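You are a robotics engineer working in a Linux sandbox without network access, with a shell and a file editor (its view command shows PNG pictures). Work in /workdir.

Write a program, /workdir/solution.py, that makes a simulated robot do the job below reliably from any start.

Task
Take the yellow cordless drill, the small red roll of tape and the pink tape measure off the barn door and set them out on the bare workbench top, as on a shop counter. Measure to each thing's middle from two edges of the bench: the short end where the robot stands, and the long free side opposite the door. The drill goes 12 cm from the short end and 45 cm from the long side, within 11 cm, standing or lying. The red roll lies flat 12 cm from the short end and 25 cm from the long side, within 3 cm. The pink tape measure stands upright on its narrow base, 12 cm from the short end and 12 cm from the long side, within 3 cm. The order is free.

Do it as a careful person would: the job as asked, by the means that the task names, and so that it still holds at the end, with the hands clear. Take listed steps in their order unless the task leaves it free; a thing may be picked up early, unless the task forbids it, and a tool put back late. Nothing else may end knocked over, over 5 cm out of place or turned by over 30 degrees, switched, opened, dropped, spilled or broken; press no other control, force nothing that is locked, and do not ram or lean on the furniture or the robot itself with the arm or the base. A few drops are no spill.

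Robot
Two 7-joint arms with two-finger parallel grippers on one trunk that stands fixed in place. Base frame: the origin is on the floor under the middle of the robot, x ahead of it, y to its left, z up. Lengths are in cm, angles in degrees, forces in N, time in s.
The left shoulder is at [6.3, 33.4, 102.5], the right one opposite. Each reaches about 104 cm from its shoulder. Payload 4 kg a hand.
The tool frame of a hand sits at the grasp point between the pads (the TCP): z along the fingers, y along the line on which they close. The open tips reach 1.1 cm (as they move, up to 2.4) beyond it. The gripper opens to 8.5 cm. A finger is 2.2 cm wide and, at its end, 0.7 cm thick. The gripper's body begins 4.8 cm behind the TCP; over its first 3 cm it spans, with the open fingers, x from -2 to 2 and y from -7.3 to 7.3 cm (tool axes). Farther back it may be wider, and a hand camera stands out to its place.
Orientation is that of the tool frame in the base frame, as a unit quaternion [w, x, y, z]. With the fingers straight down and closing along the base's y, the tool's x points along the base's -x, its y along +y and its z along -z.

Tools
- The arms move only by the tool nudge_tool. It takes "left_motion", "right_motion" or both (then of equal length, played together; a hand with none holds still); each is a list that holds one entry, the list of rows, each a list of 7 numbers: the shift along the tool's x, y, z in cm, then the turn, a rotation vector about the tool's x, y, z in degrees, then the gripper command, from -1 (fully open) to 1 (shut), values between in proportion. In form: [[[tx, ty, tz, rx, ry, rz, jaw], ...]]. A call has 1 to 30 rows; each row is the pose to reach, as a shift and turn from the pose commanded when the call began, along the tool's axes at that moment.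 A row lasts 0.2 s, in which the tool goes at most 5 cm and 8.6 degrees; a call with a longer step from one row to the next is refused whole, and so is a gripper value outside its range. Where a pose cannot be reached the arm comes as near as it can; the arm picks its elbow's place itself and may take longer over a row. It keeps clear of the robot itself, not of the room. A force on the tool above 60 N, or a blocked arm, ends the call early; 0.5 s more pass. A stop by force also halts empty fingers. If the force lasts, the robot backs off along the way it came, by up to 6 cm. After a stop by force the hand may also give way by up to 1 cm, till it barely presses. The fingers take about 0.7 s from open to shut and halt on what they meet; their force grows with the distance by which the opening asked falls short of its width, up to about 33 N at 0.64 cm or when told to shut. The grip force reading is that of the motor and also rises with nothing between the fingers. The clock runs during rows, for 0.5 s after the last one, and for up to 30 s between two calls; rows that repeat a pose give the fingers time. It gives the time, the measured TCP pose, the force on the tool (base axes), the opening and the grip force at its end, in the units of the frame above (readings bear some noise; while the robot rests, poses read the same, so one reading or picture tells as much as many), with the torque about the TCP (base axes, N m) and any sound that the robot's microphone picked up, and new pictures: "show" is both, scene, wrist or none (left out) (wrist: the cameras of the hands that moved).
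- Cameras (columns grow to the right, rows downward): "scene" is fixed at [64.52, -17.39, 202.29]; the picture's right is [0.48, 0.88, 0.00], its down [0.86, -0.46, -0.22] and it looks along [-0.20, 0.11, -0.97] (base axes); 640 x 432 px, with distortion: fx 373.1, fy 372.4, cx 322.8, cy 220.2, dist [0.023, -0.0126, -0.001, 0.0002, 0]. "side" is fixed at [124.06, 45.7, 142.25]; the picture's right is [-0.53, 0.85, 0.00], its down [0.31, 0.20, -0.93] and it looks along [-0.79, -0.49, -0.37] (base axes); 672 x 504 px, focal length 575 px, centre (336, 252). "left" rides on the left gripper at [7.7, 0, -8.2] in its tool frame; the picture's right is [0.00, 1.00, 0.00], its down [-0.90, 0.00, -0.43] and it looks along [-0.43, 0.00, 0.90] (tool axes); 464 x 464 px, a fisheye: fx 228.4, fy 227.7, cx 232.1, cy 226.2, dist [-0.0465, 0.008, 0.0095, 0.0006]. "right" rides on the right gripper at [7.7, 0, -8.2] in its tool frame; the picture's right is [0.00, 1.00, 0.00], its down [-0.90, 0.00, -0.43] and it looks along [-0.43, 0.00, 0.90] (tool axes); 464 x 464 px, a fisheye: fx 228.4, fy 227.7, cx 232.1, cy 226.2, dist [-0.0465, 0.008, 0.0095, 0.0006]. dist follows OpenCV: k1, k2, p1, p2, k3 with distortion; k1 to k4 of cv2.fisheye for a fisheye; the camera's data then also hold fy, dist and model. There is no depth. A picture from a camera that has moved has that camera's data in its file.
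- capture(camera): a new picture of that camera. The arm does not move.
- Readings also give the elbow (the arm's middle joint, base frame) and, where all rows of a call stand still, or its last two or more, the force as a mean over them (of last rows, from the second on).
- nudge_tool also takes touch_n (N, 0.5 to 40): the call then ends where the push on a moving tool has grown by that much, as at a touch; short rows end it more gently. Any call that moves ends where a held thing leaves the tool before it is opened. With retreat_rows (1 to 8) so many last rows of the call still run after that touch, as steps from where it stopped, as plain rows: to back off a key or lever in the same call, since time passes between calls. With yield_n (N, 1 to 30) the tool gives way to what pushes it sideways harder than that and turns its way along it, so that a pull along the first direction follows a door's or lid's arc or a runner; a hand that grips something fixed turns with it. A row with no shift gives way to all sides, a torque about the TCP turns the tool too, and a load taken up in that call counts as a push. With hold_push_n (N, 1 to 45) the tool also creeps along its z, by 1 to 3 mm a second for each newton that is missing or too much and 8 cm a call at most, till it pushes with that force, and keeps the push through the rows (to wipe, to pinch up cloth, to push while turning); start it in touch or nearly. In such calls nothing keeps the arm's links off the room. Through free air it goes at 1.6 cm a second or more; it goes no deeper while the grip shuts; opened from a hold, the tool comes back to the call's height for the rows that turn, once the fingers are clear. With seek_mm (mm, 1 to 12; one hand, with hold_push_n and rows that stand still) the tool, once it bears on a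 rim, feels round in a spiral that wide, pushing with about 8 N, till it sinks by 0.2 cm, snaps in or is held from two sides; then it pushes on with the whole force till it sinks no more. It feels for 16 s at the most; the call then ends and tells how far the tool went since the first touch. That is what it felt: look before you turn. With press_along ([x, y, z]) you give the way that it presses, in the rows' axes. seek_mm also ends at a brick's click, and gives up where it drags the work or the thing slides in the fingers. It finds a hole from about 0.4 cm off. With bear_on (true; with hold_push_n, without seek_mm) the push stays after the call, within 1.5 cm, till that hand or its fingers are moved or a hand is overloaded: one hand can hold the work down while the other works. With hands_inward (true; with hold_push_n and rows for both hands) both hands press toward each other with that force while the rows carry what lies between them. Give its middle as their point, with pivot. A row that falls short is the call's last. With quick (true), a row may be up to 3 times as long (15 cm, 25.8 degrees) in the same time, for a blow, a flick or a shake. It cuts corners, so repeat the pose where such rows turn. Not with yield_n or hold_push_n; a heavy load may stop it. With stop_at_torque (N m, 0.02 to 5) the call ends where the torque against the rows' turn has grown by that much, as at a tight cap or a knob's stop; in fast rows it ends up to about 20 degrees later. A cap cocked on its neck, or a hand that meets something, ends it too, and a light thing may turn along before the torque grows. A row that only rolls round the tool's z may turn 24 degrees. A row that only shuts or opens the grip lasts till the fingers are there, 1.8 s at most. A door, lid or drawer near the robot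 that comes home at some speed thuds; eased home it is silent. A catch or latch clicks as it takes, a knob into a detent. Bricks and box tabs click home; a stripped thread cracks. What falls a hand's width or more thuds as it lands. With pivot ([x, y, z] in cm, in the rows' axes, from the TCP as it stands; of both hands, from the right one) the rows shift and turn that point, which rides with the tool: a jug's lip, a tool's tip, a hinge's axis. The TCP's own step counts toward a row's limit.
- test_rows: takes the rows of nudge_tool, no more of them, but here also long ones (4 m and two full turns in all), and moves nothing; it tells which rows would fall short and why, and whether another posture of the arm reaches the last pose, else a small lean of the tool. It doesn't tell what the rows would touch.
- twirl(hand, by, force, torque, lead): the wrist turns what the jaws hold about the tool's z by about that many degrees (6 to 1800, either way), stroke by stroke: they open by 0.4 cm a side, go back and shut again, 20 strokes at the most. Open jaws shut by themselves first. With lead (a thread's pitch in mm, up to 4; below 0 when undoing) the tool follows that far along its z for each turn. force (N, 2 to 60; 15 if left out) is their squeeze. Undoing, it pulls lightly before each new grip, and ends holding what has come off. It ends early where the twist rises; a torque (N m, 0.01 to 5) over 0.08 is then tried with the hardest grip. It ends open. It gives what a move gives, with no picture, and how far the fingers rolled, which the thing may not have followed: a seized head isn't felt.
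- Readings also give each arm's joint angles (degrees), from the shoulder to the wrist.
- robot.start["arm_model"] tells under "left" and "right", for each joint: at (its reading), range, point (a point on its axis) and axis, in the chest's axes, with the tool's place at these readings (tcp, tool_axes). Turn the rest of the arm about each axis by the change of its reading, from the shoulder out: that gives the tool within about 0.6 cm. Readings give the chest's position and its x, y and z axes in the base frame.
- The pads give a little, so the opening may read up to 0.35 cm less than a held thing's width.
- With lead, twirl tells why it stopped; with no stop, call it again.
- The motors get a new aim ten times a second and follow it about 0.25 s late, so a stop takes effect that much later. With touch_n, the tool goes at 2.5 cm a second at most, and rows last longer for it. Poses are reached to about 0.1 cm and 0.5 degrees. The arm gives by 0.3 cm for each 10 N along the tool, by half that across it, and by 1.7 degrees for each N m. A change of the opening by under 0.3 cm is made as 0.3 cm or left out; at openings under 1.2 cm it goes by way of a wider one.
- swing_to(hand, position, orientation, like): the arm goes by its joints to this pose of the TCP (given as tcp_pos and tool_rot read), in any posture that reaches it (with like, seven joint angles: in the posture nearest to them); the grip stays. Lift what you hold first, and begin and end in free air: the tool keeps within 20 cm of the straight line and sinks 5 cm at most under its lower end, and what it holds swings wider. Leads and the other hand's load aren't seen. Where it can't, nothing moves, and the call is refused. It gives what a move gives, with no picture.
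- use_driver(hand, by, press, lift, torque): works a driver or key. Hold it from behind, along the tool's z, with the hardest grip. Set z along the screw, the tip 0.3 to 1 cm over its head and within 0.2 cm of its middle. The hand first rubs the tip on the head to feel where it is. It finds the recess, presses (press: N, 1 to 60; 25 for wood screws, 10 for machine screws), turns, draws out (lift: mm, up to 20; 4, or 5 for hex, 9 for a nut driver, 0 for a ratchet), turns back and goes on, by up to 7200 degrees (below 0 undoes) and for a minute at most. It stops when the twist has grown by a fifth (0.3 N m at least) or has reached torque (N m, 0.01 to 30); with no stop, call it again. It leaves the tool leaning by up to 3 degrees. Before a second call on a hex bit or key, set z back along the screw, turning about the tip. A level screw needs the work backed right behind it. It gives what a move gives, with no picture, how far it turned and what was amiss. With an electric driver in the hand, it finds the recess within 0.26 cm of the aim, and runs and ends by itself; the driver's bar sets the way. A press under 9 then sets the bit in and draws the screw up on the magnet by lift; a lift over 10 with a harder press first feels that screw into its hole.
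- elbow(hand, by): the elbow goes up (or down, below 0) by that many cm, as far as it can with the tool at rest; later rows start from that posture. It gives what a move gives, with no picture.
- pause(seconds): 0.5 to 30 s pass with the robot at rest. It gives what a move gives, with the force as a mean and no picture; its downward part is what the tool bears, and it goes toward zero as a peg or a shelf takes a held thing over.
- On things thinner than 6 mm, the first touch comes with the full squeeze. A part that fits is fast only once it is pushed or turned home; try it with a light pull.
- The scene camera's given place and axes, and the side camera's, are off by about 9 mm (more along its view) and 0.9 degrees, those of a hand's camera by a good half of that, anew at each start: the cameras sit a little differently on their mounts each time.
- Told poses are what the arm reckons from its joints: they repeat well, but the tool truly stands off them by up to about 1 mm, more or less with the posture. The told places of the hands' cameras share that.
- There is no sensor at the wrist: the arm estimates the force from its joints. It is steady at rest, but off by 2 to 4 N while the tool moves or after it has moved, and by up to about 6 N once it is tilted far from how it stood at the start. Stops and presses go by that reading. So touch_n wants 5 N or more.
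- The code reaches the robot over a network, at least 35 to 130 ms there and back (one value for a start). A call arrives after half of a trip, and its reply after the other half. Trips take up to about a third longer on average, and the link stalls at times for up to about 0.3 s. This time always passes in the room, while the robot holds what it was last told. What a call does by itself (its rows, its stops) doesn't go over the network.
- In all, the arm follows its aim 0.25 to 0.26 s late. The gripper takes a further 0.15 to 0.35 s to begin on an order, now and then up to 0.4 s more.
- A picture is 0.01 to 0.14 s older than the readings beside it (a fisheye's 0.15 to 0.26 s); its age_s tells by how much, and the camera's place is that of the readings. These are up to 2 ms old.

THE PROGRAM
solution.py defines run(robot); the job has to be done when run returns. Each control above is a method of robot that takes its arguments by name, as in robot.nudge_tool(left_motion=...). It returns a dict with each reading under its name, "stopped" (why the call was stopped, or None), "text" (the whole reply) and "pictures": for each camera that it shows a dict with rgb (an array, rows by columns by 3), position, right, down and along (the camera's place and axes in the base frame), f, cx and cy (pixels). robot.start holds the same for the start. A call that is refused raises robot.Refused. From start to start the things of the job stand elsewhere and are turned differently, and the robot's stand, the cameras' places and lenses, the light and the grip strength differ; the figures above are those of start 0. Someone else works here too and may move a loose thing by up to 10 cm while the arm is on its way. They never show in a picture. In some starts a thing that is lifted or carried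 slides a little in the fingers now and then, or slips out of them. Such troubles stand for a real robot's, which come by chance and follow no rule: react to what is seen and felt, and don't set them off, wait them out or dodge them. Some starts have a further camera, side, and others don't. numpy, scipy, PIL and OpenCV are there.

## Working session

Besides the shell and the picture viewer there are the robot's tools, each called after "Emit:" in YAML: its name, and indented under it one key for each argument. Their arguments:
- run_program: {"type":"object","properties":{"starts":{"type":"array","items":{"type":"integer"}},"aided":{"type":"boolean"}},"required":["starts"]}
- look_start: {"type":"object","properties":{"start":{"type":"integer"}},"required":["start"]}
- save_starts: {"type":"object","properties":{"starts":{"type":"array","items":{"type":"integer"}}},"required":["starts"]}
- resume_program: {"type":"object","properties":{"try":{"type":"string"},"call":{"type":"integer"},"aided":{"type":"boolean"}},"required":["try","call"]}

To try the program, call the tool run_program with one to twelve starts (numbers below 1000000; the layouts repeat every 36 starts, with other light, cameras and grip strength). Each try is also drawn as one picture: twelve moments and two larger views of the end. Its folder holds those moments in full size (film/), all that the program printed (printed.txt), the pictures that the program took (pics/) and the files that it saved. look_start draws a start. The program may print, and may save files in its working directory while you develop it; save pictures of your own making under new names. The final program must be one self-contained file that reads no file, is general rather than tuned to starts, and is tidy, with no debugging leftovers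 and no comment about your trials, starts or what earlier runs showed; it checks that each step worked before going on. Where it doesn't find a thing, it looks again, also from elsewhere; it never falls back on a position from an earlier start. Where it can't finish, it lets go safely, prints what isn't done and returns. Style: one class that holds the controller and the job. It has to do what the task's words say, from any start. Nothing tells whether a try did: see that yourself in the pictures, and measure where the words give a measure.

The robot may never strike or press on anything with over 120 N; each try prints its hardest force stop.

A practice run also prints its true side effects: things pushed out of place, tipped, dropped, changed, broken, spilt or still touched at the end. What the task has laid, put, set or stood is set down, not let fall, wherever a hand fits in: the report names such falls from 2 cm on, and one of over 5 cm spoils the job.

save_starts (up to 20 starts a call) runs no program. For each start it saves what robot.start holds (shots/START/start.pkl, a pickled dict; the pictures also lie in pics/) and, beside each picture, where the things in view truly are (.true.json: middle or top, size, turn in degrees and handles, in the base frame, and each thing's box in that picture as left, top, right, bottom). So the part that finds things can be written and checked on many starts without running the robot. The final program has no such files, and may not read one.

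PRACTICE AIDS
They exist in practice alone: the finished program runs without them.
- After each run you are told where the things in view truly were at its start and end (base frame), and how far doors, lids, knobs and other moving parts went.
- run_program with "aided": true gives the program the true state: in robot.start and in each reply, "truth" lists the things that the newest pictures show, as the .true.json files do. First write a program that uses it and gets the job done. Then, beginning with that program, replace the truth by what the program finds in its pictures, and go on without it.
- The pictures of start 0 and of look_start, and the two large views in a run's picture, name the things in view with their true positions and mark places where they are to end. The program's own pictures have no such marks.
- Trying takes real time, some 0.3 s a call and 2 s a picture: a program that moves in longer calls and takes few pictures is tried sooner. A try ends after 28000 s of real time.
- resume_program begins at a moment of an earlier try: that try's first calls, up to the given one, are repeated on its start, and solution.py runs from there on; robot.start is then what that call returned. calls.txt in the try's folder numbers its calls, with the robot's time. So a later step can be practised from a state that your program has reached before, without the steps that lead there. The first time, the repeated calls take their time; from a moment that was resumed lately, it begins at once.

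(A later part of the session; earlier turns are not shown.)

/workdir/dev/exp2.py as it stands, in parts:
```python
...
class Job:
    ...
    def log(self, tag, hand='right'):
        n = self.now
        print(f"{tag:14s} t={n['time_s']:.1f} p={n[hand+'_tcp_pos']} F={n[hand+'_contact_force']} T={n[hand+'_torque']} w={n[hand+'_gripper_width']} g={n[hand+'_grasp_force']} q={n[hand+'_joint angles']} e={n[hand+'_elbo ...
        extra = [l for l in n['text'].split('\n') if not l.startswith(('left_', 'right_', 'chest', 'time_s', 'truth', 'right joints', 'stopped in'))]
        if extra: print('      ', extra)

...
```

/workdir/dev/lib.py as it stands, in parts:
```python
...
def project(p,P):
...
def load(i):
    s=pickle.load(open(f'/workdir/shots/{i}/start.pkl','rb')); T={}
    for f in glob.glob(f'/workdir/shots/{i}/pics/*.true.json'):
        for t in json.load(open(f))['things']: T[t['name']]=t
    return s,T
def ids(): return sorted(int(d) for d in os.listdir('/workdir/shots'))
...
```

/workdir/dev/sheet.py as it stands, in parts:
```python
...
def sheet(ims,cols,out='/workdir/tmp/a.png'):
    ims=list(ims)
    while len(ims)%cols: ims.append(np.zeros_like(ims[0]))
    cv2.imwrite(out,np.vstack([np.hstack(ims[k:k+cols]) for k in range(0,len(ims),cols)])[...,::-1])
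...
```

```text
truly, parts that move: drill gear slider slides from 0 (shut) to 12 (open) mm: 0 at the start, 0 to 0 on the way, 0 at the end; drill direction switch slides from -5 (shut) to 5 (open) mm: 5 at the start, 5 to 5 on the way, 5 at the end; drill clutch collar turns from 0 (shut) to 240 (open) degrees: 0 at the start, 0 to 0 on the way, 0 at the end; drill trigger slides from 0 (shut) to 9 (open) mm: -0 at the start, -0 to -0 on the way, -0 at the end; drill chuck turns from 0 (shut) to 360 (open) degrees: -0 at the start, -0 to -0 on the way, 0 at the end; chuck sleeve turns from 0 (shut) to 180 (open) degrees: 0 at the start, 0 to 0 on the way, 0 at the end; black battery pack release key turns from 0 (shut) to 9 (open) degrees: -0 at the start, -0 to -0 on the way, -0 at the end
lt': 1, 'foot_top_z': [91.5, 93.4]}
REACH          t=78.5 p=[67.03, -2.58, 92.23] F=[0.4, -0.9, -1.4] T=[0.02, 0.15, 0.03] w=6.13 g=36.5 q=[175.4, -67.7, 95.0, 68.3, 78.5, 79.6, -38.2] e=[44.68, -34.91, 119.0] stop=None
       ['right hand out of reach, approached as far as the arm can: row 16 (row 16: joint 1 at its end (1 is at the shoulder); short by 1.1 cm and 1.0 degrees)']
insulating tape over t=78.5 p=[67.03, -2.58, 92.23] F=[0.4, -0.9, -1.4] T=[0.02, 0.15, 0.03] w=6.13 g=36.5 q=[175.4, -67.7, 95.0, 68.3, 78.5, 79.6, -38.2] e=[44.68, -34.91, 119.0] stop=None
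       ['right hand out of reach, approached as far as the arm can: row 16 (row 16: joint 1 at its end (1 is at the shoulder); short by 1.1 cm and 1.0 degrees)']
      {'name': 'insulating tape', 'centre': [67.1, -2.6, 91.1], 'size': [6.2, 6.2, 1.9], 'yaw': 95.0, 'tilt': 0, 'foot_top_z': [90.1, 92.0]}
REACH          t=79.5 p=[67.08, -2.51, 92.1] F=[0.0, -0.8, -0.3] T=[0.09, -0.05, 0.01] w=6.13 g=36.9 q=[175.2, -67.8, 95.0, 68.8, 78.8, 78.9, -38.6] e=[44.69, -34.99, 119.03] stop=None
       ['right hand out of reach, approached as far as the arm can: row 2 (row 2: joint 1 at its end (1 is at the shoulder); short by 0.5 cm and 0.0 degrees)']
Traceback (most recent call last):
  File "solution.py", line 178, in run
    j.run()
    ~~~~~^^
  File "solution.py", line 167, in run
    self.carry(n, [self.at(15, 66, 0), self.at(14, 52, 0)], goal)
    ~~~~~~~~~~^^^^^^^^^^^^^^^^^^^^^^^^^^^^^^^^^^^^^^^^^^^^^^^^^^^
  File "solution.py", line 119, in carry
    self.move([(goal - 2.5 * UP, facing(gyaw, tilt))], step=0.3, touch_n=12 if name == 'cordless drill' else 6); self.log(name + ' down')
    ~~~~~~~~~^^^^^^^^^^^^^^^^^^^^^^^^^^^^^^^^^^^^^^^^^^^^^^^^^^^^^^^^^^^^^^^^^^^^^^^^^^^^^^^^^^^^^^^^^^^^^^^^^^
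  File "solution.py", line 46, in move
    self.now = self.robot.nudge_tool(**{hand + '_motion': [[[float(v) for v in r] for r in rows]]}, **kw)
               ~~~~~~~~~~~~~~~~~~~~~^^^^^^^^^^^^^^^^^^^^^^^^^^^^^^^^^^^^^^^^^^^^^^^^^^^^^^^^^^^^^^^^^^^^^
Refused: row 1 steps farther than a row can; nothing moved

start 17: the program ran to its end; ended at 129 s after 80 calls; force stops 0; side effects: none; picture: runs/005_start17/film.png
truly, at the start (base frame, cm): cordless drill middle [39.8, -29.1, 105.4], turned 112.0 degrees; workbench top top [149.0, 15.6, 86.0], turned 90.0 degrees; insulating tape middle [57.3, -23.1, 91.3], turned 77.0 degrees; tape measure middle [70.8, -25.1, 93.9], turned 90.0 degrees; drill gear slider middle [39.4, -29.2, 116.2], slid to 0.0 (shut 0.0, open 1.2); drill direction switch middle [40.0, -28.5, 108.9], slid to 0.5 (shut -0.5, open 0.5); drill clutch collar middle [46.5, -26.4, 112.6], turned to 0.0 degrees (shut 0.0, open 240.0); drill trigger middle [41.4, -28.5, 106.7], slid to -0.0 (shut 0.0, open 0.9); drill chuck middle [50.0, -24.9, 112.6], turned to -0.0 degrees (shut 0.0, open 360.0); chuck sleeve middle [50.2, -24.9, 112.6], turned to 0.0 degrees (shut 0.0, open 180.0); 35 mm Forstner bit middle [54.2, -23.3, 112.6], turned 112.0 degrees; black battery pack release key middle [44.8, -27.1, 95.3], turned to -0.0 degrees (shut 0.0, open 9.0); black battery pack middle [40.5, -28.8, 93.0], turned 112.0 degrees
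truly, at the end (base frame, cm): cordless drill middle [67.4, -62.4, 102.6], turned 65.0 degrees; workbench top top [149.0, 15.6, 86.0], turned 90.0 degrees; insulating tape middle [65.8, 20.0, 86.9], turned 115.0 degrees; tape measure middle [65.7, 33.0, 89.5], turned 139.0 degrees
truly, parts that move: drill gear slider slides from 0 (shut) to 12 (open) mm: 0 at the start, 0 to 0 on the way, 0 at the end; drill direction switch slides from -5 (shut) to 5 (open) mm: 5 at the start, 5 to 5 on the way, 5 at the end; drill clutch collar turns from 0 (shut) to 240 (open) degrees: 0 at the start, 0 to 0 on the way, 0 at the end; drill trigger slides from 0 (shut) to 9 (open) mm: -0 at the start, -0 to -0 on the way, -0 at the end; drill chuck turns from 0 (shut) to 360 (open) degrees: -0 at the start, -0 to -0 on the way, 0 at the end; chuck sleeve turns from 0 (shut) to 180 (open) degrees: 0 at the start, 0 to 0 on the way, 0 at the end; black battery pack release key turns from 0 (shut) to 9 (open) degrees: -0 at the start, -0 to -0 on the way, -0 at the end
3, 0.14, -0.08] w=6.05 g=32.0 q=[46.0, 60.9, 15.8, 40.0, -16.8, 56.7, 7.1] e=[32.0, -6.91, 122.81] stop=stopped in row 9 (right hand): the force on the tool changed by as much as was asked; the commanded pose now lies on the row's line, as far along as the tool got
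      {'name': 'insulating tape', 'centre': [65.9, 19.9, 86.9], 'size': [6.2, 6.2, 1.9], 'yaw': 115.0, 'tilt': 0, 'foot_top_z': [86.0, 87.9]} goal [66.07 20.05 87.9 ]
tape measure tilt 43
tape measure at t=105.7 p=[73.15, -25.07, 94.38] F=[-3.0, 1.6, 0.8] T=[-0.13, -0.44, 0.0] w=8.51 g=0.0 q=[43.8, 42.1, 42.2, 91.2, 0.5, 20.1, -41.7] e=[27.09, -13.78, 133.41] stop=None
tape measure shut t=107.5 p=[73.14, -25.06, 94.41] F=[-3.0, 1.5, 0.8] T=[-0.15, -0.42, 0.04] w=7.55 g=36.9 q=[43.8, 42.0, 42.2, 91.3, 0.5, 20.0, -41.6] e=[27.0, -13.82, 133.4] stop=None
tape measure lift t=108.7 p=[73.09, -25.11, 95.9] F=[-2.1, 1.0, -2.9] T=[-0.11, -0.39, 0.1] w=7.55 g=36.6 q=[43.8, 40.5, 42.3, 90.7, 0.8, 21.5, -41.1] e=[26.4, -14.4, 134.22] stop=None
      {'name': 'tape measure', 'centre': [73.1, -25.1, 95.4], 'size': [7.6, 3.8, 7.0], 'yaw': 67.0, 'tilt': 0, 'foot_top_z': [91.9, 98.9]}
tape measure over t=118.1 p=[65.93, 33.05, 93.13] F=[-1.2, -0.1, -3.1] T=[0.16, 0.0, -0.22] w=7.15 g=35.9 q=[45.0, 62.6, -8.6, 39.3, 10.2, 35.3, -3.9] e=[32.81, -7.0, 121.91] stop=None
      {'name': 'tape measure', 'centre': [65.7, 33.1, 90.6], 'size': [7.6, 3.8, 7.0], 'yaw': 139.0, 'tilt': 7, 'foot_top_z': [86.7, 94.5]}
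STOPPED        t=120.0 p=[65.97, 33.06, 92.35] F=[-1.5, 0.4, -0.6] T=[0.05, -0.12, -0.25] w=7.15 g=36.6 q=[45.0, 63.0, -8.4, 40.0, 10.3, 34.0, -4.0] e=[32.9, -6.91, 121.7] stop=stopped in row 7 (right hand): the force on the tool changed by as much as was asked; the commanded pose now lies on the row's line, as far along as the tool got
tape measure down t=120.0 p=[65.97, 33.06, 92.35] F=[-1.5, 0.4, -0.6] T=[0.05, -0.12, -0.25] w=7.15 g=36.6 q=[45.0, 63.0, -8.4, 40.0, 10.3, 34.0, -4.0] e=[32.9, -6.91, 121.7] stop=stopped in row 7 (right hand): the force on the tool changed by as much as was asked; the commanded pose now lies on the row's line, as far along as the tool got
      {'name': 'tape measure', 'centre': [65.7, 33.0, 89.5], 'size': [7.6, 3.8, 7.0], 'yaw': 139.0, 'tilt': 0, 'foot_top_z': [86.0, 93.0]} goal [66.07 33.05 90.  ]
FALLEN {'name': 'cordless drill', 'centre': [67.4, -62.4, 102.6], 'size': [6.8, 21.0, 11.7], 'yaw': 65.0, 'tilt': 148, 'foot_top_z': [92.0, 113.2], 'handles': [[63.7, -60.6, 102.6]]}

start 21: the program ran to its end; ended at 156 s after 89 calls; force stops 0; side effects: none; picture: runs/005_start21/film.png
truly, at the start (base frame, cm): cordless drill middle [39.7, -34.1, 105.4], turned 112.0 degrees; insulating tape middle [74.6, -29.5, 91.3], turned 119.0 degrees; tape measure middle [93.1, -27.8, 93.9], turned 90.0 degrees; drill gear slider middle [39.4, -34.3, 116.2], slid to 0.0 (shut 0.0, open 1.2); drill clutch collar middle [46.5, -31.4, 112.6], turned to 0.0 degrees (shut 0.0, open 240.0); drill direction switch middle [40.0, -33.5, 108.9], slid to 0.5 (shut -0.5, open 0.5); drill chuck middle [50.0, -30.0, 112.6], turned to -0.0 degrees (shut 0.0, open 360.0); chuck sleeve middle [50.2, -29.9, 112.6], turned to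 0.0 degrees (shut 0.0, open 180.0); drill trigger middle [41.4, -33.5, 106.7], slid to -0.0 (shut 0.0, open 0.9); 35 mm Forstner bit middle [54.2, -28.3, 112.6], turned 112.0 degrees; black battery pack release key middle [44.7, -32.1, 95.3], turned to -0.0 degrees (shut 0.0, open 9.0); black battery pack middle [40.5, -33.8, 93.0], turned 112.0 degrees
truly, at the end (base frame, cm): cordless drill middle [64.9, -5.7, 101.0], turned 115.0 degrees; insulating tape middle [66.0, 15.1, 86.9], turned 153.0 degrees; tape measure middle [66.0, 28.0, 89.5], turned 136.0 degrees; drill gear slider middle [64.6, -5.9, 111.8], slid to 0.0 (shut 0.0, open 1.2); drill clutch collar middle [71.5, -2.7, 108.2], turned to 0.0 degrees (shut 0.0, open 240.0); drill direction switch middle [65.1, -5.1, 104.5], slid to 0.5 (shut -0.5, open 0.5); drill chuck middle [74.9, -1.0, 108.2], turned to 0.0 degrees (shut 0.0, open 360.0); chuck sleeve middle [75.1, -1.0, 108.2], turned to 0.0 degrees (shut 0.0, open 180.0); drill trigger middle [66.5, -5.0, 102.3], slid to -0.0 (shut 0.0, open 0.9); 35 mm Forstner bit middle [79.0, 0.9, 108.2], turned 115.0 degrees; black battery pack release key middle [69.8, -3.5, 90.9], turned to -0.0 degrees (shut 0.0, open 9.0); black battery pack middle [65.7, -5.4, 88.6], turned 115.0 degrees; 1/8 inch pilot bit middle [85.0, -10.0, 91.5], turned 90.0 degrees; 3/8 inch twist bit middle [89.8, -10.0, 93.3], turned 90.0 degrees; flat washer middle [81.2, -2.9, 86.1], turned 90.0 degrees; bit stand middle [85.0, -10.0, 87.7], turned 180.0 degrees
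truly, parts that move: drill gear slider slides from 0 (shut) to 12 (open) mm: 0 at the start, 0 to 0 on the way, 0 at the end; drill clutch collar turns from 0 (shut) to 240 (open) degrees: 0 at the start, 0 to 0 on the way, 0 at the end; drill direction switch slides from -5 (shut) to 5 (open) mm: 5 at the start, 5 to 5 on the way, 5 at the end; drill chuck turns from 0 (shut) to 360 (open) degrees: -0 at the start, -0 to -0 on the way, 0 at the end; chuck sleeve turns from 0 (shut) to 180 (open) degrees: 0 at the start, 0 to 0 on the way, 0 at the end; drill trigger slides from 0 (shut) to 9 (open) mm: -0 at the start, -0 to -0 on the way, -0 at the end; black battery pack release key turns from 0 (shut) to 9 (open) degrees: -0 at the start, -0 to -0 on the way, -0 at the end
=[65.93, 28.07, 89.97] F=[0.0, -0.1, -0.3] T=[-0.05, -0.05, 0.22] w=7.56 g=39.2 q=[42.3, 58.9, -8.3, 52.3, 12.7, 28.3, -7.3] e=[32.99, -9.19, 124.3] stop=stopped in row 13 (right hand): the force on the tool changed by as much as was asked; the commanded pose now lies on the row's line, as far along as the tool got
      {'name': 'tape measure', 'centre': [66.0, 28.0, 89.5], 'size': [7.6, 3.8, 7.0], 'yaw': 136.0, 'tilt': 0, 'foot_top_z': [86.0, 93.0]} goal [65.97 28.05 90.  ]
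cordless drill tilt 18
cordless drill at t=135.4 p=[60.04, -63.94, 111.68] F=[0.8, -0.7, 1.2] T=[0.22, 0.1, 0.12] w=8.48 g=0.1 q=[-23.5, 30.5, 13.6, 55.6, -9.0, 76.7, 6.0] e=[25.49, -42.11, 138.69] stop=None
cordless drill shut t=137.2 p=[60.03, -63.92, 111.73] F=[0.9, -0.9, 0.6] T=[0.26, 0.1, 0.02] w=6.8 g=39.7 q=[-23.5, 30.4, 13.6, 55.6, -9.0, 76.7, 6.0] e=[25.4, -42.1, 138.7] stop=None
cordless drill lift t=138.4 p=[60.12, -64.11, 112.2] F=[0.4, -0.5, -17.5] T=[0.19, 0.21, -0.04] w=6.8 g=38.8 q=[-23.9, 31.3, 13.7, 52.9, -9.0, 79.2, 5.8] e=[25.9, -42.39, 138.31] stop=None
      {'name': 'cordless drill', 'centre': [58.8, -63.4, 104.6], 'size': [6.8, 21.0, 11.7], 'yaw': 61.0, 'tilt': 91, 'foot_top_z': [94.0, 115.2], 'handles': [[56.8, -62.3, 101.1]]}
cordless drill over t=146.8 p=[65.88, -4.94, 111.29] F=[-0.8, -1.0, -17.0] T=[0.01, 0.22, 0.04] w=6.8 g=39.5 q=[23.5, 37.7, -4.2, 43.2, 3.1, 81.5, -1.2] e=[29.8, -23.21, 135.8] stop=None
      {'name': 'cordless drill', 'centre': [64.7, -5.6, 103.7], 'size': [6.8, 21.0, 11.7], 'yaw': 115.0, 'tilt': 90, 'foot_top_z': [93.1, 114.3], 'handles': [[62.6, -6.6, 100.2]]}
STOPPED        t=150.4 p=[65.98, -4.99, 108.65] F=[1.4, -1.1, -9.9] T=[0.18, 0.02, -0.02] w=6.8 g=39.5 q=[23.0, 36.4, -4.4, 50.7, 3.2, 74.3, -1.0] e=[29.2, -23.7, 136.42] stop=stopped in row 15 (right hand): the force on the tool changed by as much as was asked; the commanded pose now lies on the row's line, as far along as the tool got
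cordless drill down t=150.4 p=[65.98, -4.99, 108.65] F=[1.4, -1.1, -9.9] T=[0.18, 0.02, -0.02] w=6.8 g=39.5 q=[23.0, 36.4, -4.4, 50.7, 3.2, 74.3, -1.0] e=[29.2, -23.7, 136.42] stop=stopped in row 15 (right hand): the force on the tool changed by as much as was asked; the commanded pose now lies on the row's line, as far along as the tool got
      {'name': 'cordless drill', 'centre': [64.9, -5.7, 101.0], 'size': [6.8, 21.0, 11.7], 'yaw': 115.0, 'tilt': 90, 'foot_top_z': [90.4, 111.5], 'handles': [[62.8, -6.7, 97.4]]} goal [ 65.97  -4.95 108.6 ]

start 22: the program crashed; ended at 155 s after 89 calls; force stops 0; side effects: drill was dropped, not set down; picture: runs/005_start22/film.png
truly, at the start (base frame, cm): cordless drill middle [34.7, -29.1, 105.4], turned 112.0 degrees; workbench top top [144.0, 15.5, 86.0], turned 90.0 degrees; insulating tape middle [62.4, -21.5, 91.3], turned -93.0 degrees; tape measure middle [95.9, -22.4, 93.9], turned 90.0 degrees; drill gear slider middle [34.4, -29.3, 116.2], slid to 0.0 (shut 0.0, open 1.2); drill clutch collar middle [41.5, -26.4, 112.6], turned to 0.0 degrees (shut 0.0, open 240.0); drill chuck middle [45.0, -25.0, 112.6], turned to -0.0 degrees (shut 0.0, open 360.0); chuck sleeve middle [45.2, -24.9, 112.6], turned to 0.0 degrees (shut 0.0, open 180.0); drill direction switch middle [35.0, -28.5, 108.9], slid to 0.5 (shut -0.5, open 0.5); drill trigger middle [36.4, -28.5, 106.7], slid to -0.0 (shut 0.0, open 0.9); 35 mm Forstner bit middle [49.2, -23.3, 112.6], turned 112.0 degrees; black battery pack release key middle [39.7, -27.1, 95.3], turned to -0.0 degrees (shut 0.0, open 9.0); black battery pack middle [35.5, -28.8, 93.0], turned 112.0 degrees
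truly, at the end (base frame, cm): cordless drill middle [52.4, -16.3, 92.4], turned -109.0 degrees; workbench top top [144.0, 15.5, 86.0], turned 90.0 degrees; insulating tape middle [61.1, 20.1, 86.9], turned -60.0 degrees; tape measure middle [61.0, 33.0, 89.5], turned 141.0 degrees; black battery pack middle [56.6, -27.7, 95.1], turned -109.0 degrees; black battery pack release key middle [60.3, -24.5, 93.9], turned to -0.0 degrees (shut 0.0, open 9.0); drill trigger middle [53.7, -14.7, 91.9], slid to -0.0 (shut 0.0, open 0.9); drill clutch collar middle [57.4, -7.8, 89.6], turned to 0.0 degrees (shut 0.0, open 240.0); drill gear slider middle [49.1, -6.3, 90.0], slid to 0.01 (shut 0.0, open 1.2); drill chuck middle [61.0, -6.8, 89.0], turned to -0.0 degrees (shut 0.0, open 360.0); chuck sleeve middle [61.2, -6.8, 89.0], turned to 0.0 degrees (shut 0.0, open 180.0); 35 mm Forstner bit middle [65.3, -5.8, 88.3], turned -109.0 degrees; 1/8 inch pilot bit middle [80.0, -5.0, 91.5], turned 90.0 degrees; 3/8 inch twist bit middle [84.8, -5.0, 93.3], turned 90.0 degrees
truly, parts that move: drill gear slider slides from 0 (shut) to 12 (open) mm: 0 at the start, 0 to 0.1 on the way, 0.1 at the end; drill clutch collar turns from 0 (shut) to 240 (open) degrees: 0 at the start, 0 to 0 on the way, 0 at the end; drill chuck turns from 0 (shut) to 360 (open) degrees: -0 at the start, -0 to -0 on the way, -0 at the end; chuck sleeve turns from 0 (shut) to 180 (open) degrees: 0 at the start, 0 to 0 on the way, 0 at the end; drill direction switch slides from -5 (shut) to 5 (open) mm: 5 at the start, -5 to 5 on the way, -5 at the end; drill trigger slides from 0 (shut) to 9 (open) mm: -0 at the start, -0 to -0 on the way, -0 at the end; black battery pack release key turns from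 0 (shut) to 9 (open) degrees: -0 at the start, -0 to -0 on the way, -0 at the end; hanger wheel turns from 0 (shut) to 360 (open) degrees: 0 at the start, 0 to 0 on the way, 0 at the end
113.05] F=[-0.3, 0.0, 0.3] T=[0.09, -0.11, -0.05] w=0.0 g=2.0 q=[57.2, 28.6, 64.0, 69.4, -31.9, 79.0, 21.3] e=[18.01, -16.12, 139.11] stop=stopped in row 24 (right hand): the held thing left the tool; the commanded pose is now the measured one
       ['heard: thud, click, click']
      {'name': 'cordless drill', 'centre': [52.4, -16.3, 92.4], 'size': [6.8, 21.0, 11.7], 'yaw': -109.0, 'tilt': 99, 'foot_top_z': [85.8, 99.0], 'handles': [[51.2, -20.2, 93.6]]}
SLIP {'name': 'cordless drill', 'centre': [52.4, -16.3, 92.4], 'size': [6.8, 21.0, 11.7], 'yaw': -109.0, 'tilt': 99, 'foot_top_z': [85.8, 99.0], 'handles': [[51.2, -20.2, 93.6]]}
      {'name': 'cordless drill', 'centre': [52.4, -16.3, 92.4], 'size': [6.8, 21.0, 11.7], 'yaw': -109.0, 'tilt': 99, 'foot_top_z': [85.8, 99.0], 'handles': [[51.2, -20.2, 93.6]]} goal [6.097e+01 5.000e-02 1.086e+02]
cordless drill tilt 18
REACH          t=154.7 p=[54.79, -15.87, 124.57] F=[0.4, -0.2, -0.9] T=[0.15, 0.24, -0.17] w=8.52 g=0.0 q=[1.0, 35.7, -31.7, 24.0, 1.2, 117.4, 70.6] e=[30.31, -33.19, 136.81] stop=None
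       ['right hand out of reach, approached as far as the arm can: row 14 (row 14: joint 6 at its end (1 is at the shoulder); short by 0.2 cm and 6.0 degrees)']
Traceback (most recent call last):
  File "solution.py", line 178, in run
    j.run()
    ~~~~~^^
  File "solution.py", line 172, in run
    self.carry('cordless drill', [self.at(7, 88, 114.5), self.at(10, 50, 114.5)], self.at(12, 45, 108.6))
    ~~~~~~~~~~^^^^^^^^^^^^^^^^^^^^^^^^^^^^^^^^^^^^^^^^^^^^^^^^^^^^^^^^^^^^^^^^^^^^^^^^^^^^^^^^^^^^^^^^^^^
  File "solution.py", line 98, in carry
    self.move([(np.array([far[0], far[1], max(p[2] - 3, far[2])]), R), (far, R)])
    ~~~~~~~~~^^^^^^^^^^^^^^^^^^^^^^^^^^^^^^^^^^^^^^^^^^^^^^^^^^^^^^^^^^^^^^^^^^^^
  File "solution.py", line 46, in move
    self.now = self.robot.nudge_tool(**{hand + '_motion': [[[float(v) for v in r] for r in rows]]}, **kw)
               ~~~~~~~~~~~~~~~~~~~~~^^^^^^^^^^^^^^^^^^^^^^^^^^^^^^^^^^^^^^^^^^^^^^^^^^^^^^^^^^^^^^^^^^^^^
Refused: row 1 steps farther than a row can; nothing moved
```

```bash
cd /workdir; for i in 1 7 17 22; do echo "== $i"; grep -E "drill (at|shut|lift|over|down)|'cordless drill'|measure (shut|lift|over)|SLIP|MOVED|heard|tape (shut|over)" runs/005_start$i/printed.txt | grep -v "^STOPPED" | sed -e "s/ stop=None//; s/q=\[.*e=\[[^]]*\]//; s/: the force on the tool changed.*//; s/cordless //; s/insulating //; s/'size': [^]]*\], //; s/, 'handles.*//; s/; the commanded.*//; s/'name': //; s/'foot_top_z'//; s/T=\[[^]]*\]//" | cut -c1-150 | head -24; done; grep -h MOVED runs/005*/printed.txt | cut -c1-200
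```

```text
== 1
drill at t=40.2 p=[8.64, -56.35, 112.97] F=[-2.9, 0.3, 0.4]  w=8.53 g=0.1 
drill shut t=42.0 p=[8.68, -56.25, 112.99] F=[-2.6, -0.2, 1.2]  w=6.8 g=36.1 
drill lift t=43.4 p=[8.72, -56.31, 114.52] F=[-0.7, -1.8, -19.1]  w=6.8 g=35.8 
      {'drill', 'centre': [7.5, -55.9, 106.9], 'yaw': 67.0, 'tilt': 90, : [96.3, 117.4]
drill over t=52.5 p=[0.57, -91.29, 114.64] F=[-2.1, -0.6, -19.8]  w=6.8 g=36.2 
      {'drill', 'centre': [0.7, -90.0, 107.0], 'yaw': -5.0, 'tilt': 90, : [96.5, 117.6]
drill down t=56.0 p=[0.71, -91.15, 111.72] F=[-1.7, -2.5, -14.0]  w=6.8 g=35.6  stop=stopped in row 15 (right hand)
      {'drill', 'centre': [0.8, -89.9, 104.1], 'yaw': -5.0, 'tilt': 90, : [93.5, 114.6]
MOVED at 7 [ 38.8 -80.3  92.3] {'tape', 'centre': [34.0, -74.3, 91.4], 'yaw': -16.0, 'tilt': 0, : [90.4, 92.3]}
MOVED at 14 [ 34.  -74.3  92.4] {'tape', 'centre': [33.7, -74.0, 91.3], 'yaw': -16.0, 'tilt': 0, : [90.4, 92.3]}
tape shut t=85.4 p=[33.67, -74.08, 92.53] F=[-3.1, 1.6, 4.5]  w=6.12 g=35.5 
tape over t=92.0 p=[60.93, -39.68, 91.13] F=[-3.5, -1.4, 0.3]  w=6.04 g=33.2 
tape measure shut t=114.1 p=[54.32, -86.63, 94.41] F=[-2.2, 0.6, 0.4]  w=7.56 g=35.8 
tape measure lift t=115.3 p=[54.32, -86.71, 95.85] F=[-2.8, -0.9, -1.7]  w=7.56 g=35.7 
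tape measure over t=121.5 p=[47.46, -55.47, 95.34] F=[-2.6, -2.4, 0.1]  w=2.48 g=0.0  stop=stopped in row 1 (right hand): the held thing left the tool
SLIP {'tape measure', 'centre': [52.5, -58.9, 87.9], 'yaw': 60.0, 'tilt': 90, : [86.0, 89.9]}
drill at t=141.6 p=[0.62, -91.25, 111.56] F=[-0.2, 0.4, 0.0]  w=8.53 g=0.1 
drill shut t=143.4 p=[0.72, -91.25, 111.61] F=[0.0, 2.0, 0.8]  w=6.8 g=35.8 
drill lift t=145.5 p=[0.58, -91.29, 113.51] F=[-1.9, -2.0, 2.9]  w=6.8 g=35.9 
      {'drill', 'centre': [0.7, -89.5, 104.1], 'yaw': -5.0, 'tilt': 90, : [93.5, 114.6]
       ['heard: thud, click, click']
drill over t=150.8 p=[32.72, -63.49, 113.1] F=[-2.7, -0.9, -0.7]  w=0.0 g=21.9  stop=stopped in row 23 (right hand): the held thing left the tool
       ['heard: thud, click, click']
      {'drill', 'centre': [31.2, -64.7, 93.3], 'yaw': 165.0, 'tilt': 102, : [87.4, 99.2]
== 7
drill at t=38.4 p=[5.24, -52.68, 112.97] F=[-0.3, 0.7, 0.9]  w=8.51 g=0.1 
drill shut t=40.0 p=[5.18, -52.75, 113.05] F=[0.4, -1.9, 2.9]  w=6.8 g=21.7 
drill lift t=41.3 p=[5.25, -52.58, 114.53] F=[-0.4, 0.0, -16.1]  w=6.8 g=21.6 
      {'drill', 'centre': [3.9, -52.0, 106.8], 'yaw': 67.0, 'tilt': 91, : [96.2, 117.4]
drill over t=50.9 p=[-2.83, -87.69, 114.86] F=[-1.3, 1.1, -17.0]  w=6.8 g=22.0 
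      {'drill', 'centre': [-2.6, -86.3, 107.1], 'yaw': -9.0, 'tilt': 90, : [96.6, 117.7]
drill down t=54.5 p=[-2.83, -87.52, 111.76] F=[-1.7, 0.8, -12.9]  w=6.8 g=22.3  stop=stopped in row 15 (right hand)
      {'drill', 'centre': [-2.6, -86.2, 104.1], 'yaw': -8.0, 'tilt': 90, : [93.5, 114.6]
tape shut t=75.6 p=[27.12, -68.02, 92.5] F=[-1.6, 0.9, 5.3]  w=6.17 g=21.6 
tape over t=82.6 p=[57.32, -35.91, 91.05] F=[0.1, -0.1, -1.5]  w=6.07 g=20.3 
tape measure shut t=105.8 p=[47.1, -90.89, 94.45] F=[-0.3, 0.8, 1.1]  w=7.56 g=22.0 
tape measure lift t=107.0 p=[47.14, -90.89, 95.95] F=[-1.9, 0.1, -3.1]  w=7.56 g=21.5 
tape measure over t=108.7 p=[41.62, -83.07, 95.88] F=[-1.4, 1.3, 0.2]  w=4.95 g=1.9  stop=stopped in row 5 (right hand): the held thing left the tool
SLIP {'tape measure', 'centre': [45.4, -87.6, 93.9], 'yaw': 34.0, 'tilt': 0, : [90.4, 97.4]}
tape measure shut t=125.3 p=[45.43, -87.56, 94.53] F=[-1.1, 1.1, 2.7]  w=7.56 g=21.8 
tape measure lift t=126.5 p=[45.34, -87.58, 95.84] F=[-0.9, -1.0, -3.3]  w=7.56 g=21.4 
tape measure over t=136.2 p=[66.32, -26.73, 93.07] F=[-0.2, -1.0, -2.2]  w=7.56 g=21.7 
drill at t=159.1 p=[-2.77, -87.47, 111.76] F=[-1.0, 0.1, 0.1]  w=8.51 g=0.1 
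drill shut t=161.4 p=[-2.79, -87.47, 111.8] F=[-1.0, 0.1, 0.2]  w=6.8 g=21.9 
drill lift t=162.7 p=[-2.62, -87.51, 113.14] F=[-1.1, 0.4, -16.8]  w=6.8 g=21.9 
      {'drill', 'centre': [-2.6, -86.2, 105.4], 'yaw': -8.0, 'tilt': 90, : [94.8, 115.9]
       ['heard: thud']
drill over t=168.1 p=[29.45, -59.85, 112.96] F=[-1.4, -0.2, -0.3]  w=1.06 g=1.7  stop=stopped in row 23 (right hand): the held thing left the tool
       ['heard: thud']
== 17
drill at t=37.3 p=[40.95, -28.68, 112.96] F=[-1.9, 0.4, 0.2]  w=8.51 g=0.1 
drill shut t=39.4 p=[40.98, -28.63, 113.01] F=[-3.7, 2.0, 0.7]  w=6.8 g=36.7 
drill lift t=41.3 p=[41.19, -28.69, 114.75] F=[-2.6, 0.3, 3.3]  w=6.8 g=36.7 
      {'drill', 'centre': [39.8, -29.3, 105.4], 'yaw': 112.0, 'tilt': 90, : [94.8, 115.9]
drill over t=46.3 p=[60.17, -58.95, 113.64] F=[-3.7, 0.4, -7.7]  w=6.8 g=36.2 
      {'drill', 'centre': [56.4, -57.2, 105.4], 'yaw': 65.0, 'tilt': 110, : [93.5, 117.3]
drill down t=48.4 p=[60.1, -58.9, 113.63] F=[-1.4, 0.1, 0.5]  w=6.8 g=36.3  stop=stopped in row 8 (right hand)
      {'drill', 'centre': [67.4, -62.4, 102.6], 'yaw': 65.0, 'tilt': 148, : [92.0, 113.2]
MOVED at 0 [ 57.3 -23.1  92.3] {'tape', 'centre': [63.1, -22.2, 91.3], 'yaw': 76.0, 'tilt': 0, : [90.4, 92.3]}
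tape shut t=78.8 p=[63.1, -22.16, 92.54] F=[-3.9, 1.2, 2.2]  w=6.16 g=36.8 
tape over t=86.5 p=[66.1, 19.99, 90.99] F=[-2.0, 1.1, -1.1]  w=6.05 g=31.5 
tape measure shut t=107.5 p=[73.14, -25.06, 94.41] F=[-3.0, 1.5, 0.8]  w=7.55 g=36.9 
tape measure lift t=108.7 p=[73.09, -25.11, 95.9] F=[-2.1, 1.0, -2.9]  w=7.55 g=36.6 
tape measure over t=118.1 p=[65.93, 33.05, 93.13] F=[-1.2, -0.1, -3.1]  w=7.15 g=35.9 
FALLEN {'drill', 'centre': [67.4, -62.4, 102.6], 'yaw': 65.0, 'tilt': 148, : [92.0, 113.2]
== 22
drill at t=36.5 p=[35.92, -28.55, 113.05] F=[0.4, -1.4, 0.5]  w=8.52 g=0.0 
drill shut t=38.4 p=[35.96, -28.62, 113.06] F=[-0.6, 0.1, 0.2]  w=6.8 g=21.7 
drill lift t=39.6 p=[35.75, -28.54, 114.53] F=[0.1, 0.7, -15.6]  w=6.8 g=21.1 
      {'drill', 'centre': [34.5, -29.1, 106.8], 'yaw': 112.0, 'tilt': 90, : [96.2, 117.3]
drill over t=45.4 p=[55.12, -58.9, 114.6] F=[-0.4, 0.3, -17.5]  w=6.8 g=21.8 
      {'drill', 'centre': [53.8, -58.2, 106.9], 'yaw': 62.0, 'tilt': 92, : [96.2, 117.7]
drill down t=48.7 p=[54.96, -58.91, 111.93] F=[-0.2, -0.9, -13.9]  w=6.8 g=22.0  stop=stopped in row 13 (right hand)
      {'drill', 'centre': [53.0, -57.8, 104.1], 'yaw': 62.0, 'tilt': 90, : [93.5, 114.6]
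tape shut t=69.1 p=[62.42, -21.47, 92.55] F=[-0.7, 1.3, 3.9]  w=6.01 g=21.9 
tape over t=75.6 p=[60.92, 20.05, 90.8] F=[0.2, 0.6, -0.1]  w=6.01 g=21.4 
tape measure shut t=98.3 p=[95.94, -22.41, 94.4] F=[-0.8, 0.7, 2.4]  w=7.57 g=22.3 
tape measure lift t=99.7 p=[95.87, -22.37, 95.87] F=[-1.8, 1.5, -1.9]  w=7.57 g=21.7 
tape measure over t=110.9 p=[60.92, 33.08, 92.98] F=[0.3, 0.2, -1.8]  w=7.57 g=22.1 
drill at t=134.5 p=[54.16, -58.45, 111.72] F=[-0.2, 0.1, 1.0]  w=8.52 g=0.0 
drill shut t=136.8 p=[54.16, -58.42, 111.74] F=[1.4, 2.1, 0.6]  w=6.8 g=21.9 
drill lift t=138.1 p=[54.1, -58.35, 113.18] F=[0.0, 2.6, -15.0]  w=6.8 g=21.6 
      {'drill', 'centre': [52.7, -57.6, 105.6], 'yaw': 63.0, 'tilt': 93, : [94.7, 116.5]
       ['heard: thud, click, click']
drill over t=144.1 p=[58.53, -12.66, 113.05] F=[-0.3, 0.0, 0.3]  w=0.0 g=2.0  stop=stopped in row 24 (right hand): the held thing left the tool
       ['heard: thud, click, click']
      {'drill', 'centre': [52.4, -16.3, 92.4], 'yaw': -109.0, 'tilt': 99, : [85.8, 99.0]
SLIP {'drill', 'centre': [52.4, -16.3, 92.4], 'yaw': -109.0, 'tilt': 99, : [85.8, 99.0]
      {'drill', 'centre': [52.4, -16.3, 92.4], 'yaw': -109.0, 'tilt': 99, : [85.8, 99.0]
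    self.carry('drill', [self.at(7, 88, 114.5), self.at(10, 50, 114.5)], self.at(12, 45, 108.6))
MOVED at 7 [ 38.8 -80.3  92.3] {'name': 'insulating tape', 'centre': [34.0, -74.3, 91.4], 'size': [6.2, 6.2, 1.9], 'yaw': -16.0, 'tilt': 0, 'foot_top_z': [90.4, 92.3]}
MOVED at 14 [ 34.  -74.3  92.4] {'name': 'insulating tape', 'centre': [33.7, -74.0, 91.3], 'size': [6.2, 6.2, 1.9], 'yaw': -16.0, 'tilt': 0, 'foot_top_z': [90.4, 92.3]}
MOVED at 0 [ 57.3 -23.1  92.3] {'name': 'insulating tape', 'centre': [63.1, -22.2, 91.3], 'size': [6.2, 6.2, 1.9], 'yaw': 76.0, 'tilt': 0, 'foot_top_z': [90.4, 92.3]}
```

```bash
cd /workdir; cat > dev/data.py <<'E'
import pickle,glob,numpy as np
def runs(pat='00[45]_*'):
    for d in sorted(glob.glob('/workdir/runs/'+pat)):
        try: yield d.split('/')[-1],pickle.load(open(d+'/shots.pkl','rb'))
        except FileNotFoundError: pass
def tr(s,name):
    for t in s['truth'] or []:
        if t['name']==name: return t
E
python3 -c "
import sys; sys.path.insert(0,'dev')
from lib import *; from data import *; from sheet import sheet
ims=[]
def crop(p,c,r=6.5,n=300):
    c=np.array(c); z=c-p['position']; D=np.linalg.norm(z); z/=D; x=np.cross(z,[0,0,1.]); x/=np.linalg.norm(x); y=np.cross(z,x)
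    g=np.linspace(-r,r,n); P=c+g[None,:,None]*x+g[:,None,None]*y
    m=project(p,P).astype(np.float32); im=cv2.remap(p['rgb'],m[...,0],m[...,1],cv2.INTER_CUBIC)
    return (255*(im/255.)**0.7).astype(np.uint8)
for i in (1,3,5,7,15,20):
    s,T=load(i); ims.append(crop(s['pictures']['side'],T['tape measure']['centre']))
R=dict(runs())
for r,tags in (('005_start22',('survey','insulating tape 7','insulating tape off','tape measure 14')),('005_start1',('tape measure over','tape measure off')),('005_start17',('survey','cordless drill 14','insulating tape 0','tape measure off')),('005_start7',('insulating tape 0','cordless drill over'))):
    for tag in tags:
        s=[s for s in R[r] if s['tag']==tag][-1]; t=tr(s,'tape measure')
        if t: ims.append(crop(s['pic'],t['centre']))
sheet(ims,6)
"
```

```text
(no output)
```

View /workdir/tmp/a.png

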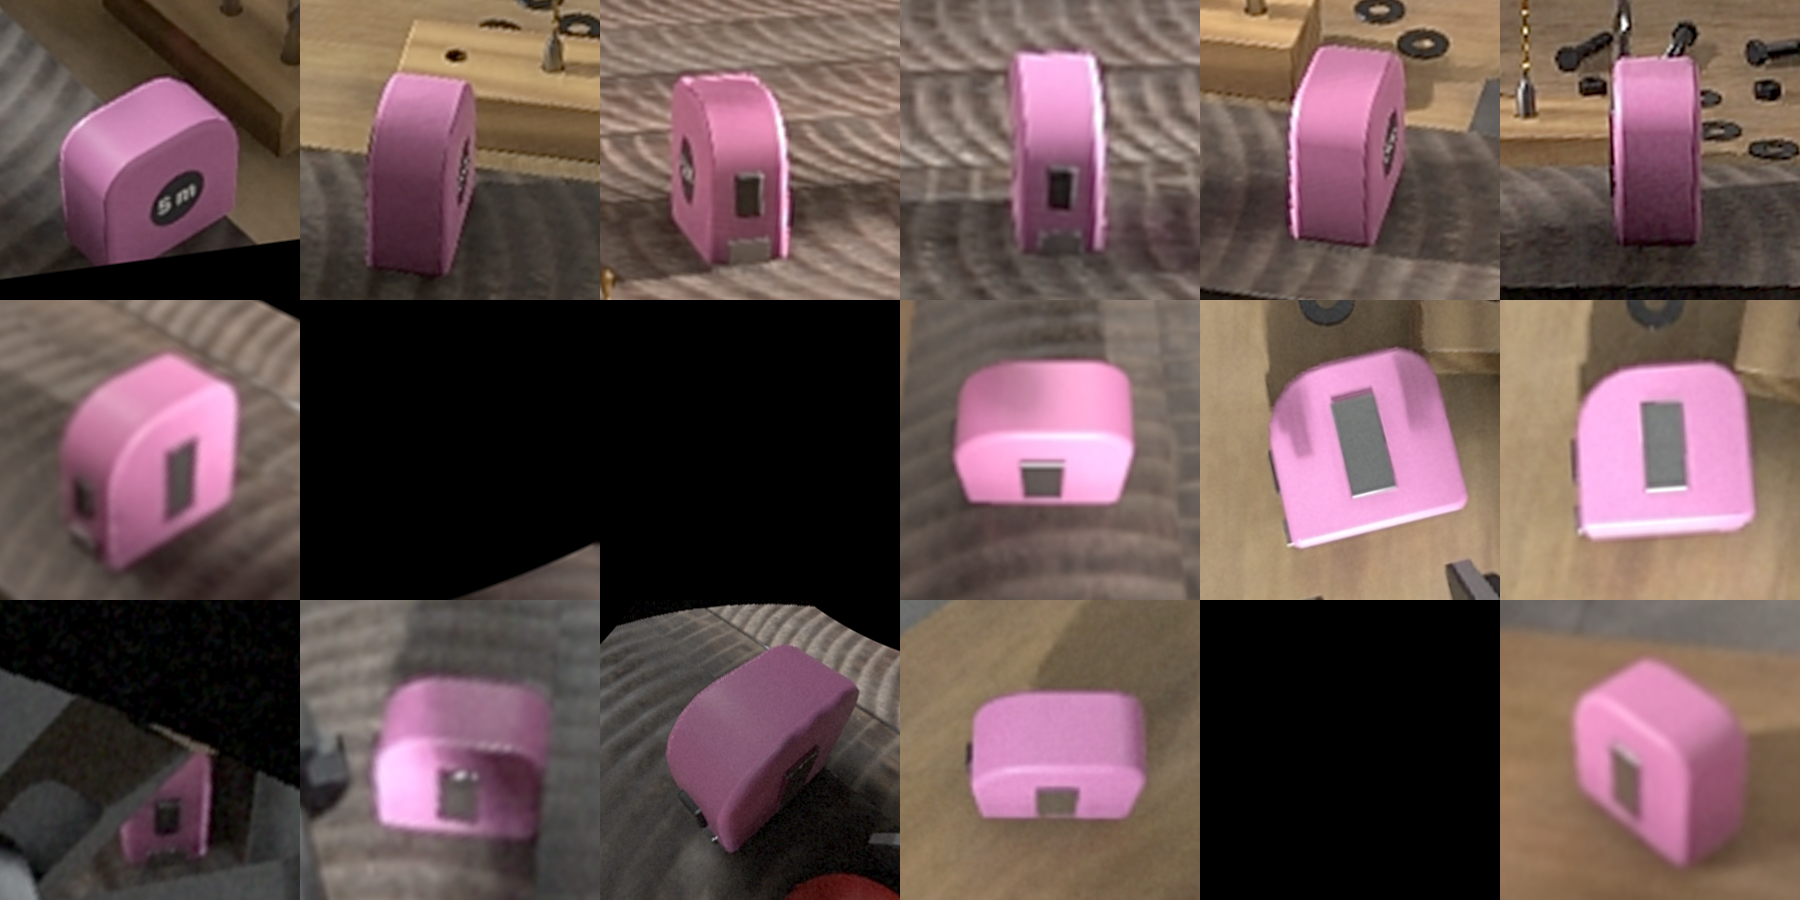

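```bash
cd /workdir; cat > dev/cal.py <<'E'
import sys; sys.path.insert(0,'/workdir/dev')
from lib import *; from data import *
from scipy.optimize import least_squares
from scipy.spatial.transform import Rotation as Rot
import time
HAND=np.array([[0,464],[0,330],[60,300],[105,295],[125,250],[180,250],[180,345],[285,345],[285,250],[340,250],[360,295],[405,300],[464,330],[464,464]])
def axes(p): 
    A=np.array([p['right'],p['down'],p['along']]); u,_,v=np.linalg.svd(A); return u@v
def rays(p,px):
    K=np.array([[p['f'],0,p['cx']],[0,p.get('fy',p['f']),p['cy']],[0,0,1]]); px=np.asarray(px,float).reshape(-1,1,2)
    if p.get('model')=='fisheye': n=cv2.fisheye.undistortPoints(px,K,np.array(p['dist']))
    else: n=cv2.undistortPoints(px,K,np.array(p.get('dist',np.zeros(5)),float))
    d=np.c_[n.reshape(-1,2),np.ones(len(n))]; return d/np.linalg.norm(d,axis=1)[:,None]
def fixed(p,x):
    A=axes(p); q=dict(p); q['position']=p['position']+x[:3]@A
    q['right'],q['down'],q['along']=Rot.from_rotvec(x[3:6],degrees=True).as_matrix().T@A
    return q
def feats(p,centre,z=88,res=0.15,half=36):
    g=np.arange(-half,half,res); X,Y=np.meshgrid(g,g); P=np.stack([centre[0]+X,centre[1]-Y,np.full_like(X,z)],-1)
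    m=project(p,P).astype(np.float32)
    ok=np.zeros((464,464),np.uint8); cv2.circle(ok,(232,226),215,255,-1); cv2.fillPoly(ok,[HAND],0)
    gray=cv2.cvtColor(p['rgb'],cv2.COLOR_RGB2GRAY).astype(np.float32)
    im=np.log(cv2.remap(gray,m[...,0],m[...,1],cv2.INTER_CUBIC).clip(0)+10); ok=cv2.remap(ok,m[...,0],m[...,1],cv2.INTER_NEAREST)
    im=(128+200*(im-cv2.GaussianBlur(im,(0,0),10))).clip(0,255).astype(np.uint8)
    k,d=cv2.SIFT_create(1500,contrastThreshold=0.02).detectAndCompute(im,cv2.erode(ok,np.ones((9,9))))
    xy=np.array([a.pt for a in k]); W=np.c_[centre[0]-half+xy[:,0]*res,centre[1]+half-xy[:,1]*res,np.full(len(xy),z)]
    D=(W-p['position'])@axes(p).T
    return W,D/np.linalg.norm(D,axis=1)[:,None],d
def calibrate(pics,centre,verbose=False):
    F=[feats(p,centre) for p in pics]; M=[]
    for i in range(len(F)):
        for j in range(i):
            near=(np.linalg.norm(F[i][0][:,None]-F[j][0][None],axis=2)<5).astype(np.uint8)
            for m in cv2.BFMatcher().knnMatch(F[i][2],F[j][2],2,mask=near):
                if len(m)==2 and m[0].distance<0.7*m[1].distance: M.append((i,j,*F[i][1][m[0].queryIdx],*F[j][1][m[0].trainIdx]))
    M=np.array(M); I,J=M[:,0].astype(int),M[:,1].astype(int)
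    A=np.array([axes(p) for p in pics]); C=np.array([p['position'] for p in pics])
    def geo(x):
        R=Rot.from_rotvec(x[3:6],degrees=True).as_matrix(); c=C+x[:3]@A
        a=np.einsum('ni,nij->nj',M[:,2:5]@R.T,A[I]); b=np.einsum('ni,nij->nj',M[:,5:8]@R.T,A[J])
        n=np.cross(a,b); s=np.linalg.norm(n,axis=1); d=c[J]-c[I]
        ta=np.einsum('ni,ni->n',np.cross(d,b),n)/s**2; tb=np.einsum('ni,ni->n',np.cross(d,a),n)/s**2
        return np.einsum('ni,ni->n',d,n)/s,(c[I]+ta[:,None]*a+c[J]+tb[:,None]*b)/2,s,ta
    e,P,s,t=geo(np.zeros(6)); keep=(s>0.15)&(abs(P[:,2]-88)<12)&(abs(e)<3); M,I,J=M[keep],I[keep],J[keep]
    x=np.zeros(6)
    for sc in (0.5,0.15,0.08):
        x=least_squares(lambda x:np.r_[geo(x)[0]/sc,x/[.5,.5,.7,.7,.7,.7]*0.7],x,loss='cauchy').x
    e,P,s,t=geo(x); good=abs(e)<0.15
    return x,P[good],len(e),np.median(abs(e))
if __name__=='__main__':
    out={}
    for r,S in runs():
        t0=time.time()
        V=[s for s in S if s['tag'].startswith(('cal','survey','above'))]
        pics=[s['pic'] for s in V]
        x,P,n,med=calibrate(pics,V[0]['pose'][0])
        lo=P[(P[:,2]>84)&(P[:,2]<87.5),2]; hi=P[(P[:,2]>89.8)&(P[:,2]<92),2]
        print(r,x.round(2),n,len(P),round(med,3),len(lo),np.median(lo).round(2),len(hi),np.median(hi).round(2),round(time.time()-t0,1))
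        out[r]=x
    pickle.dump(out,open('/workdir/tmp/cal.pkl','wb'))
E
python3 dev/cal.py
python3 -c "
import sys; sys.path.insert(0,'dev')
from lib import *; from data import *
W=np.full((700,700,3),255,np.uint8)
def plot(px,col):
    px=px.astype(float)+6; a=np.log(px[:,0]/px[:,1]); b=np.log(px[:,2]/px[:,1])
    x=((a+0.5)*250).astype(int).clip(0,699); y=((1-b)*230).astype(int).clip(0,699); W[y,x]=col
pics=[]
for r,S in runs():
    for s in S[::2]: pics.append((s['pic'],{t['name']:t for t in s['truth'] or []}))
for i in ids():
    s,T=load(i); pics+=[(s['pictures'][c],T) for c in ('scene','right')]
for p,T in pics:
    im=cv2.blur(p['rgb'],(3,3)).reshape(-1,3); im=im[im.max(1)>40]; plot(im[np.random.randint(len(im),size=600)],(170,170,170))
for p,T in pics:
    im=cv2.blur(p['rgb'],(3,3))
    for n,col in (('insulating tape',(0,0,255)),('tape measure',(255,0,255)),('cordless drill',(0,180,200))):
        if n not in T: continue
        t=T[n]; c=np.array(t['centre']); k=np.random.rand(30)*6.283; y=np.radians(t['yaw'])
        if n=='insulating tape': P=c+np.c_[2.55*np.cos(k),2.55*np.sin(k),k*0+.95]
        elif n=='tape measure': P=c+np.random.uniform(-1,1,(30,3))*[1,1,2.5]
        else: P=c+[0,0,9]+np.outer(np.random.choice([-2.2,2.2],30),[np.cos(y),np.sin(y),0])+np.random.uniform(-.5,.5,(30,3))
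        u=project(p,P).round().astype(int); ok=(u>0).all(1)&(u[:,0]<im.shape[1])&(u[:,1]<(im.shape[0] if im.shape[0]!=464 else 270))
        if ok.all() and im.shape[0]==464: plot(im[u[:,1],u[:,0]],col)
for a in np.arange(-.5,2.3,.5): cv2.putText(W,str(a),(int((a+.5)*250),690),0,.4,(0,0,0)); cv2.line(W,(int((a+.5)*250),0),(int((a+.5)*250),680),(220,200,200))
for b in np.arange(-2,1.1,.5): cv2.putText(W,str(b),(0,int((1-b)*230)),0,.4,(0,0,0)); cv2.line(W,(30,int((1-b)*230)),(699,int((1-b)*230)),(220,200,200))
cv2.imwrite('tmp/a.png',W)
"
```

```text
004_start0 [-0.21  0.1  -0.7   0.17  0.49 -0.  ] 2328 1775 0.062 508 86.73 1009 91.04 1.0
005_start1 [ 0.07  0.18 -0.14  0.06 -0.44  0.18] 998 681 0.08 530 86.11 97 90.53 0.7
005_start12 [ 0.1   0.02 -0.77  0.08 -0.06  0.26] 1187 673 0.115 384 86.28 244 90.77 0.8
005_start17 [-0.35 -0.5  -0.23 -0.29  0.38 -0.24] 1151 628 0.127 527 85.91 52 90.39 0.8
005_start2 [-0.52  0.61 -0.74 -0.28  0.85  0.05] 816 333 0.195 126 86.99 71 90.95 0.7
005_start21 [ 0.31  0.27 -0.78  0.2  -0.43 -0.49] 1208 689 0.125 571 85.58 63 90.31 0.7
005_start22 [ 0.6   0.4  -0.63 -0.31 -0.22 -0.13] 1628 987 0.108 779 86.73 120 91.03 0.7
005_start6 [-0.21 -0.03 -0.18  0.6   0.17  0.4 ] 1313 888 0.093 753 86.37 78 90.94 0.7
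005_start7 [ 0.04  0.27  0.35  0.18 -0.54 -0.35] 1391 949 0.085 845 85.91 62 90.34 0.7
```

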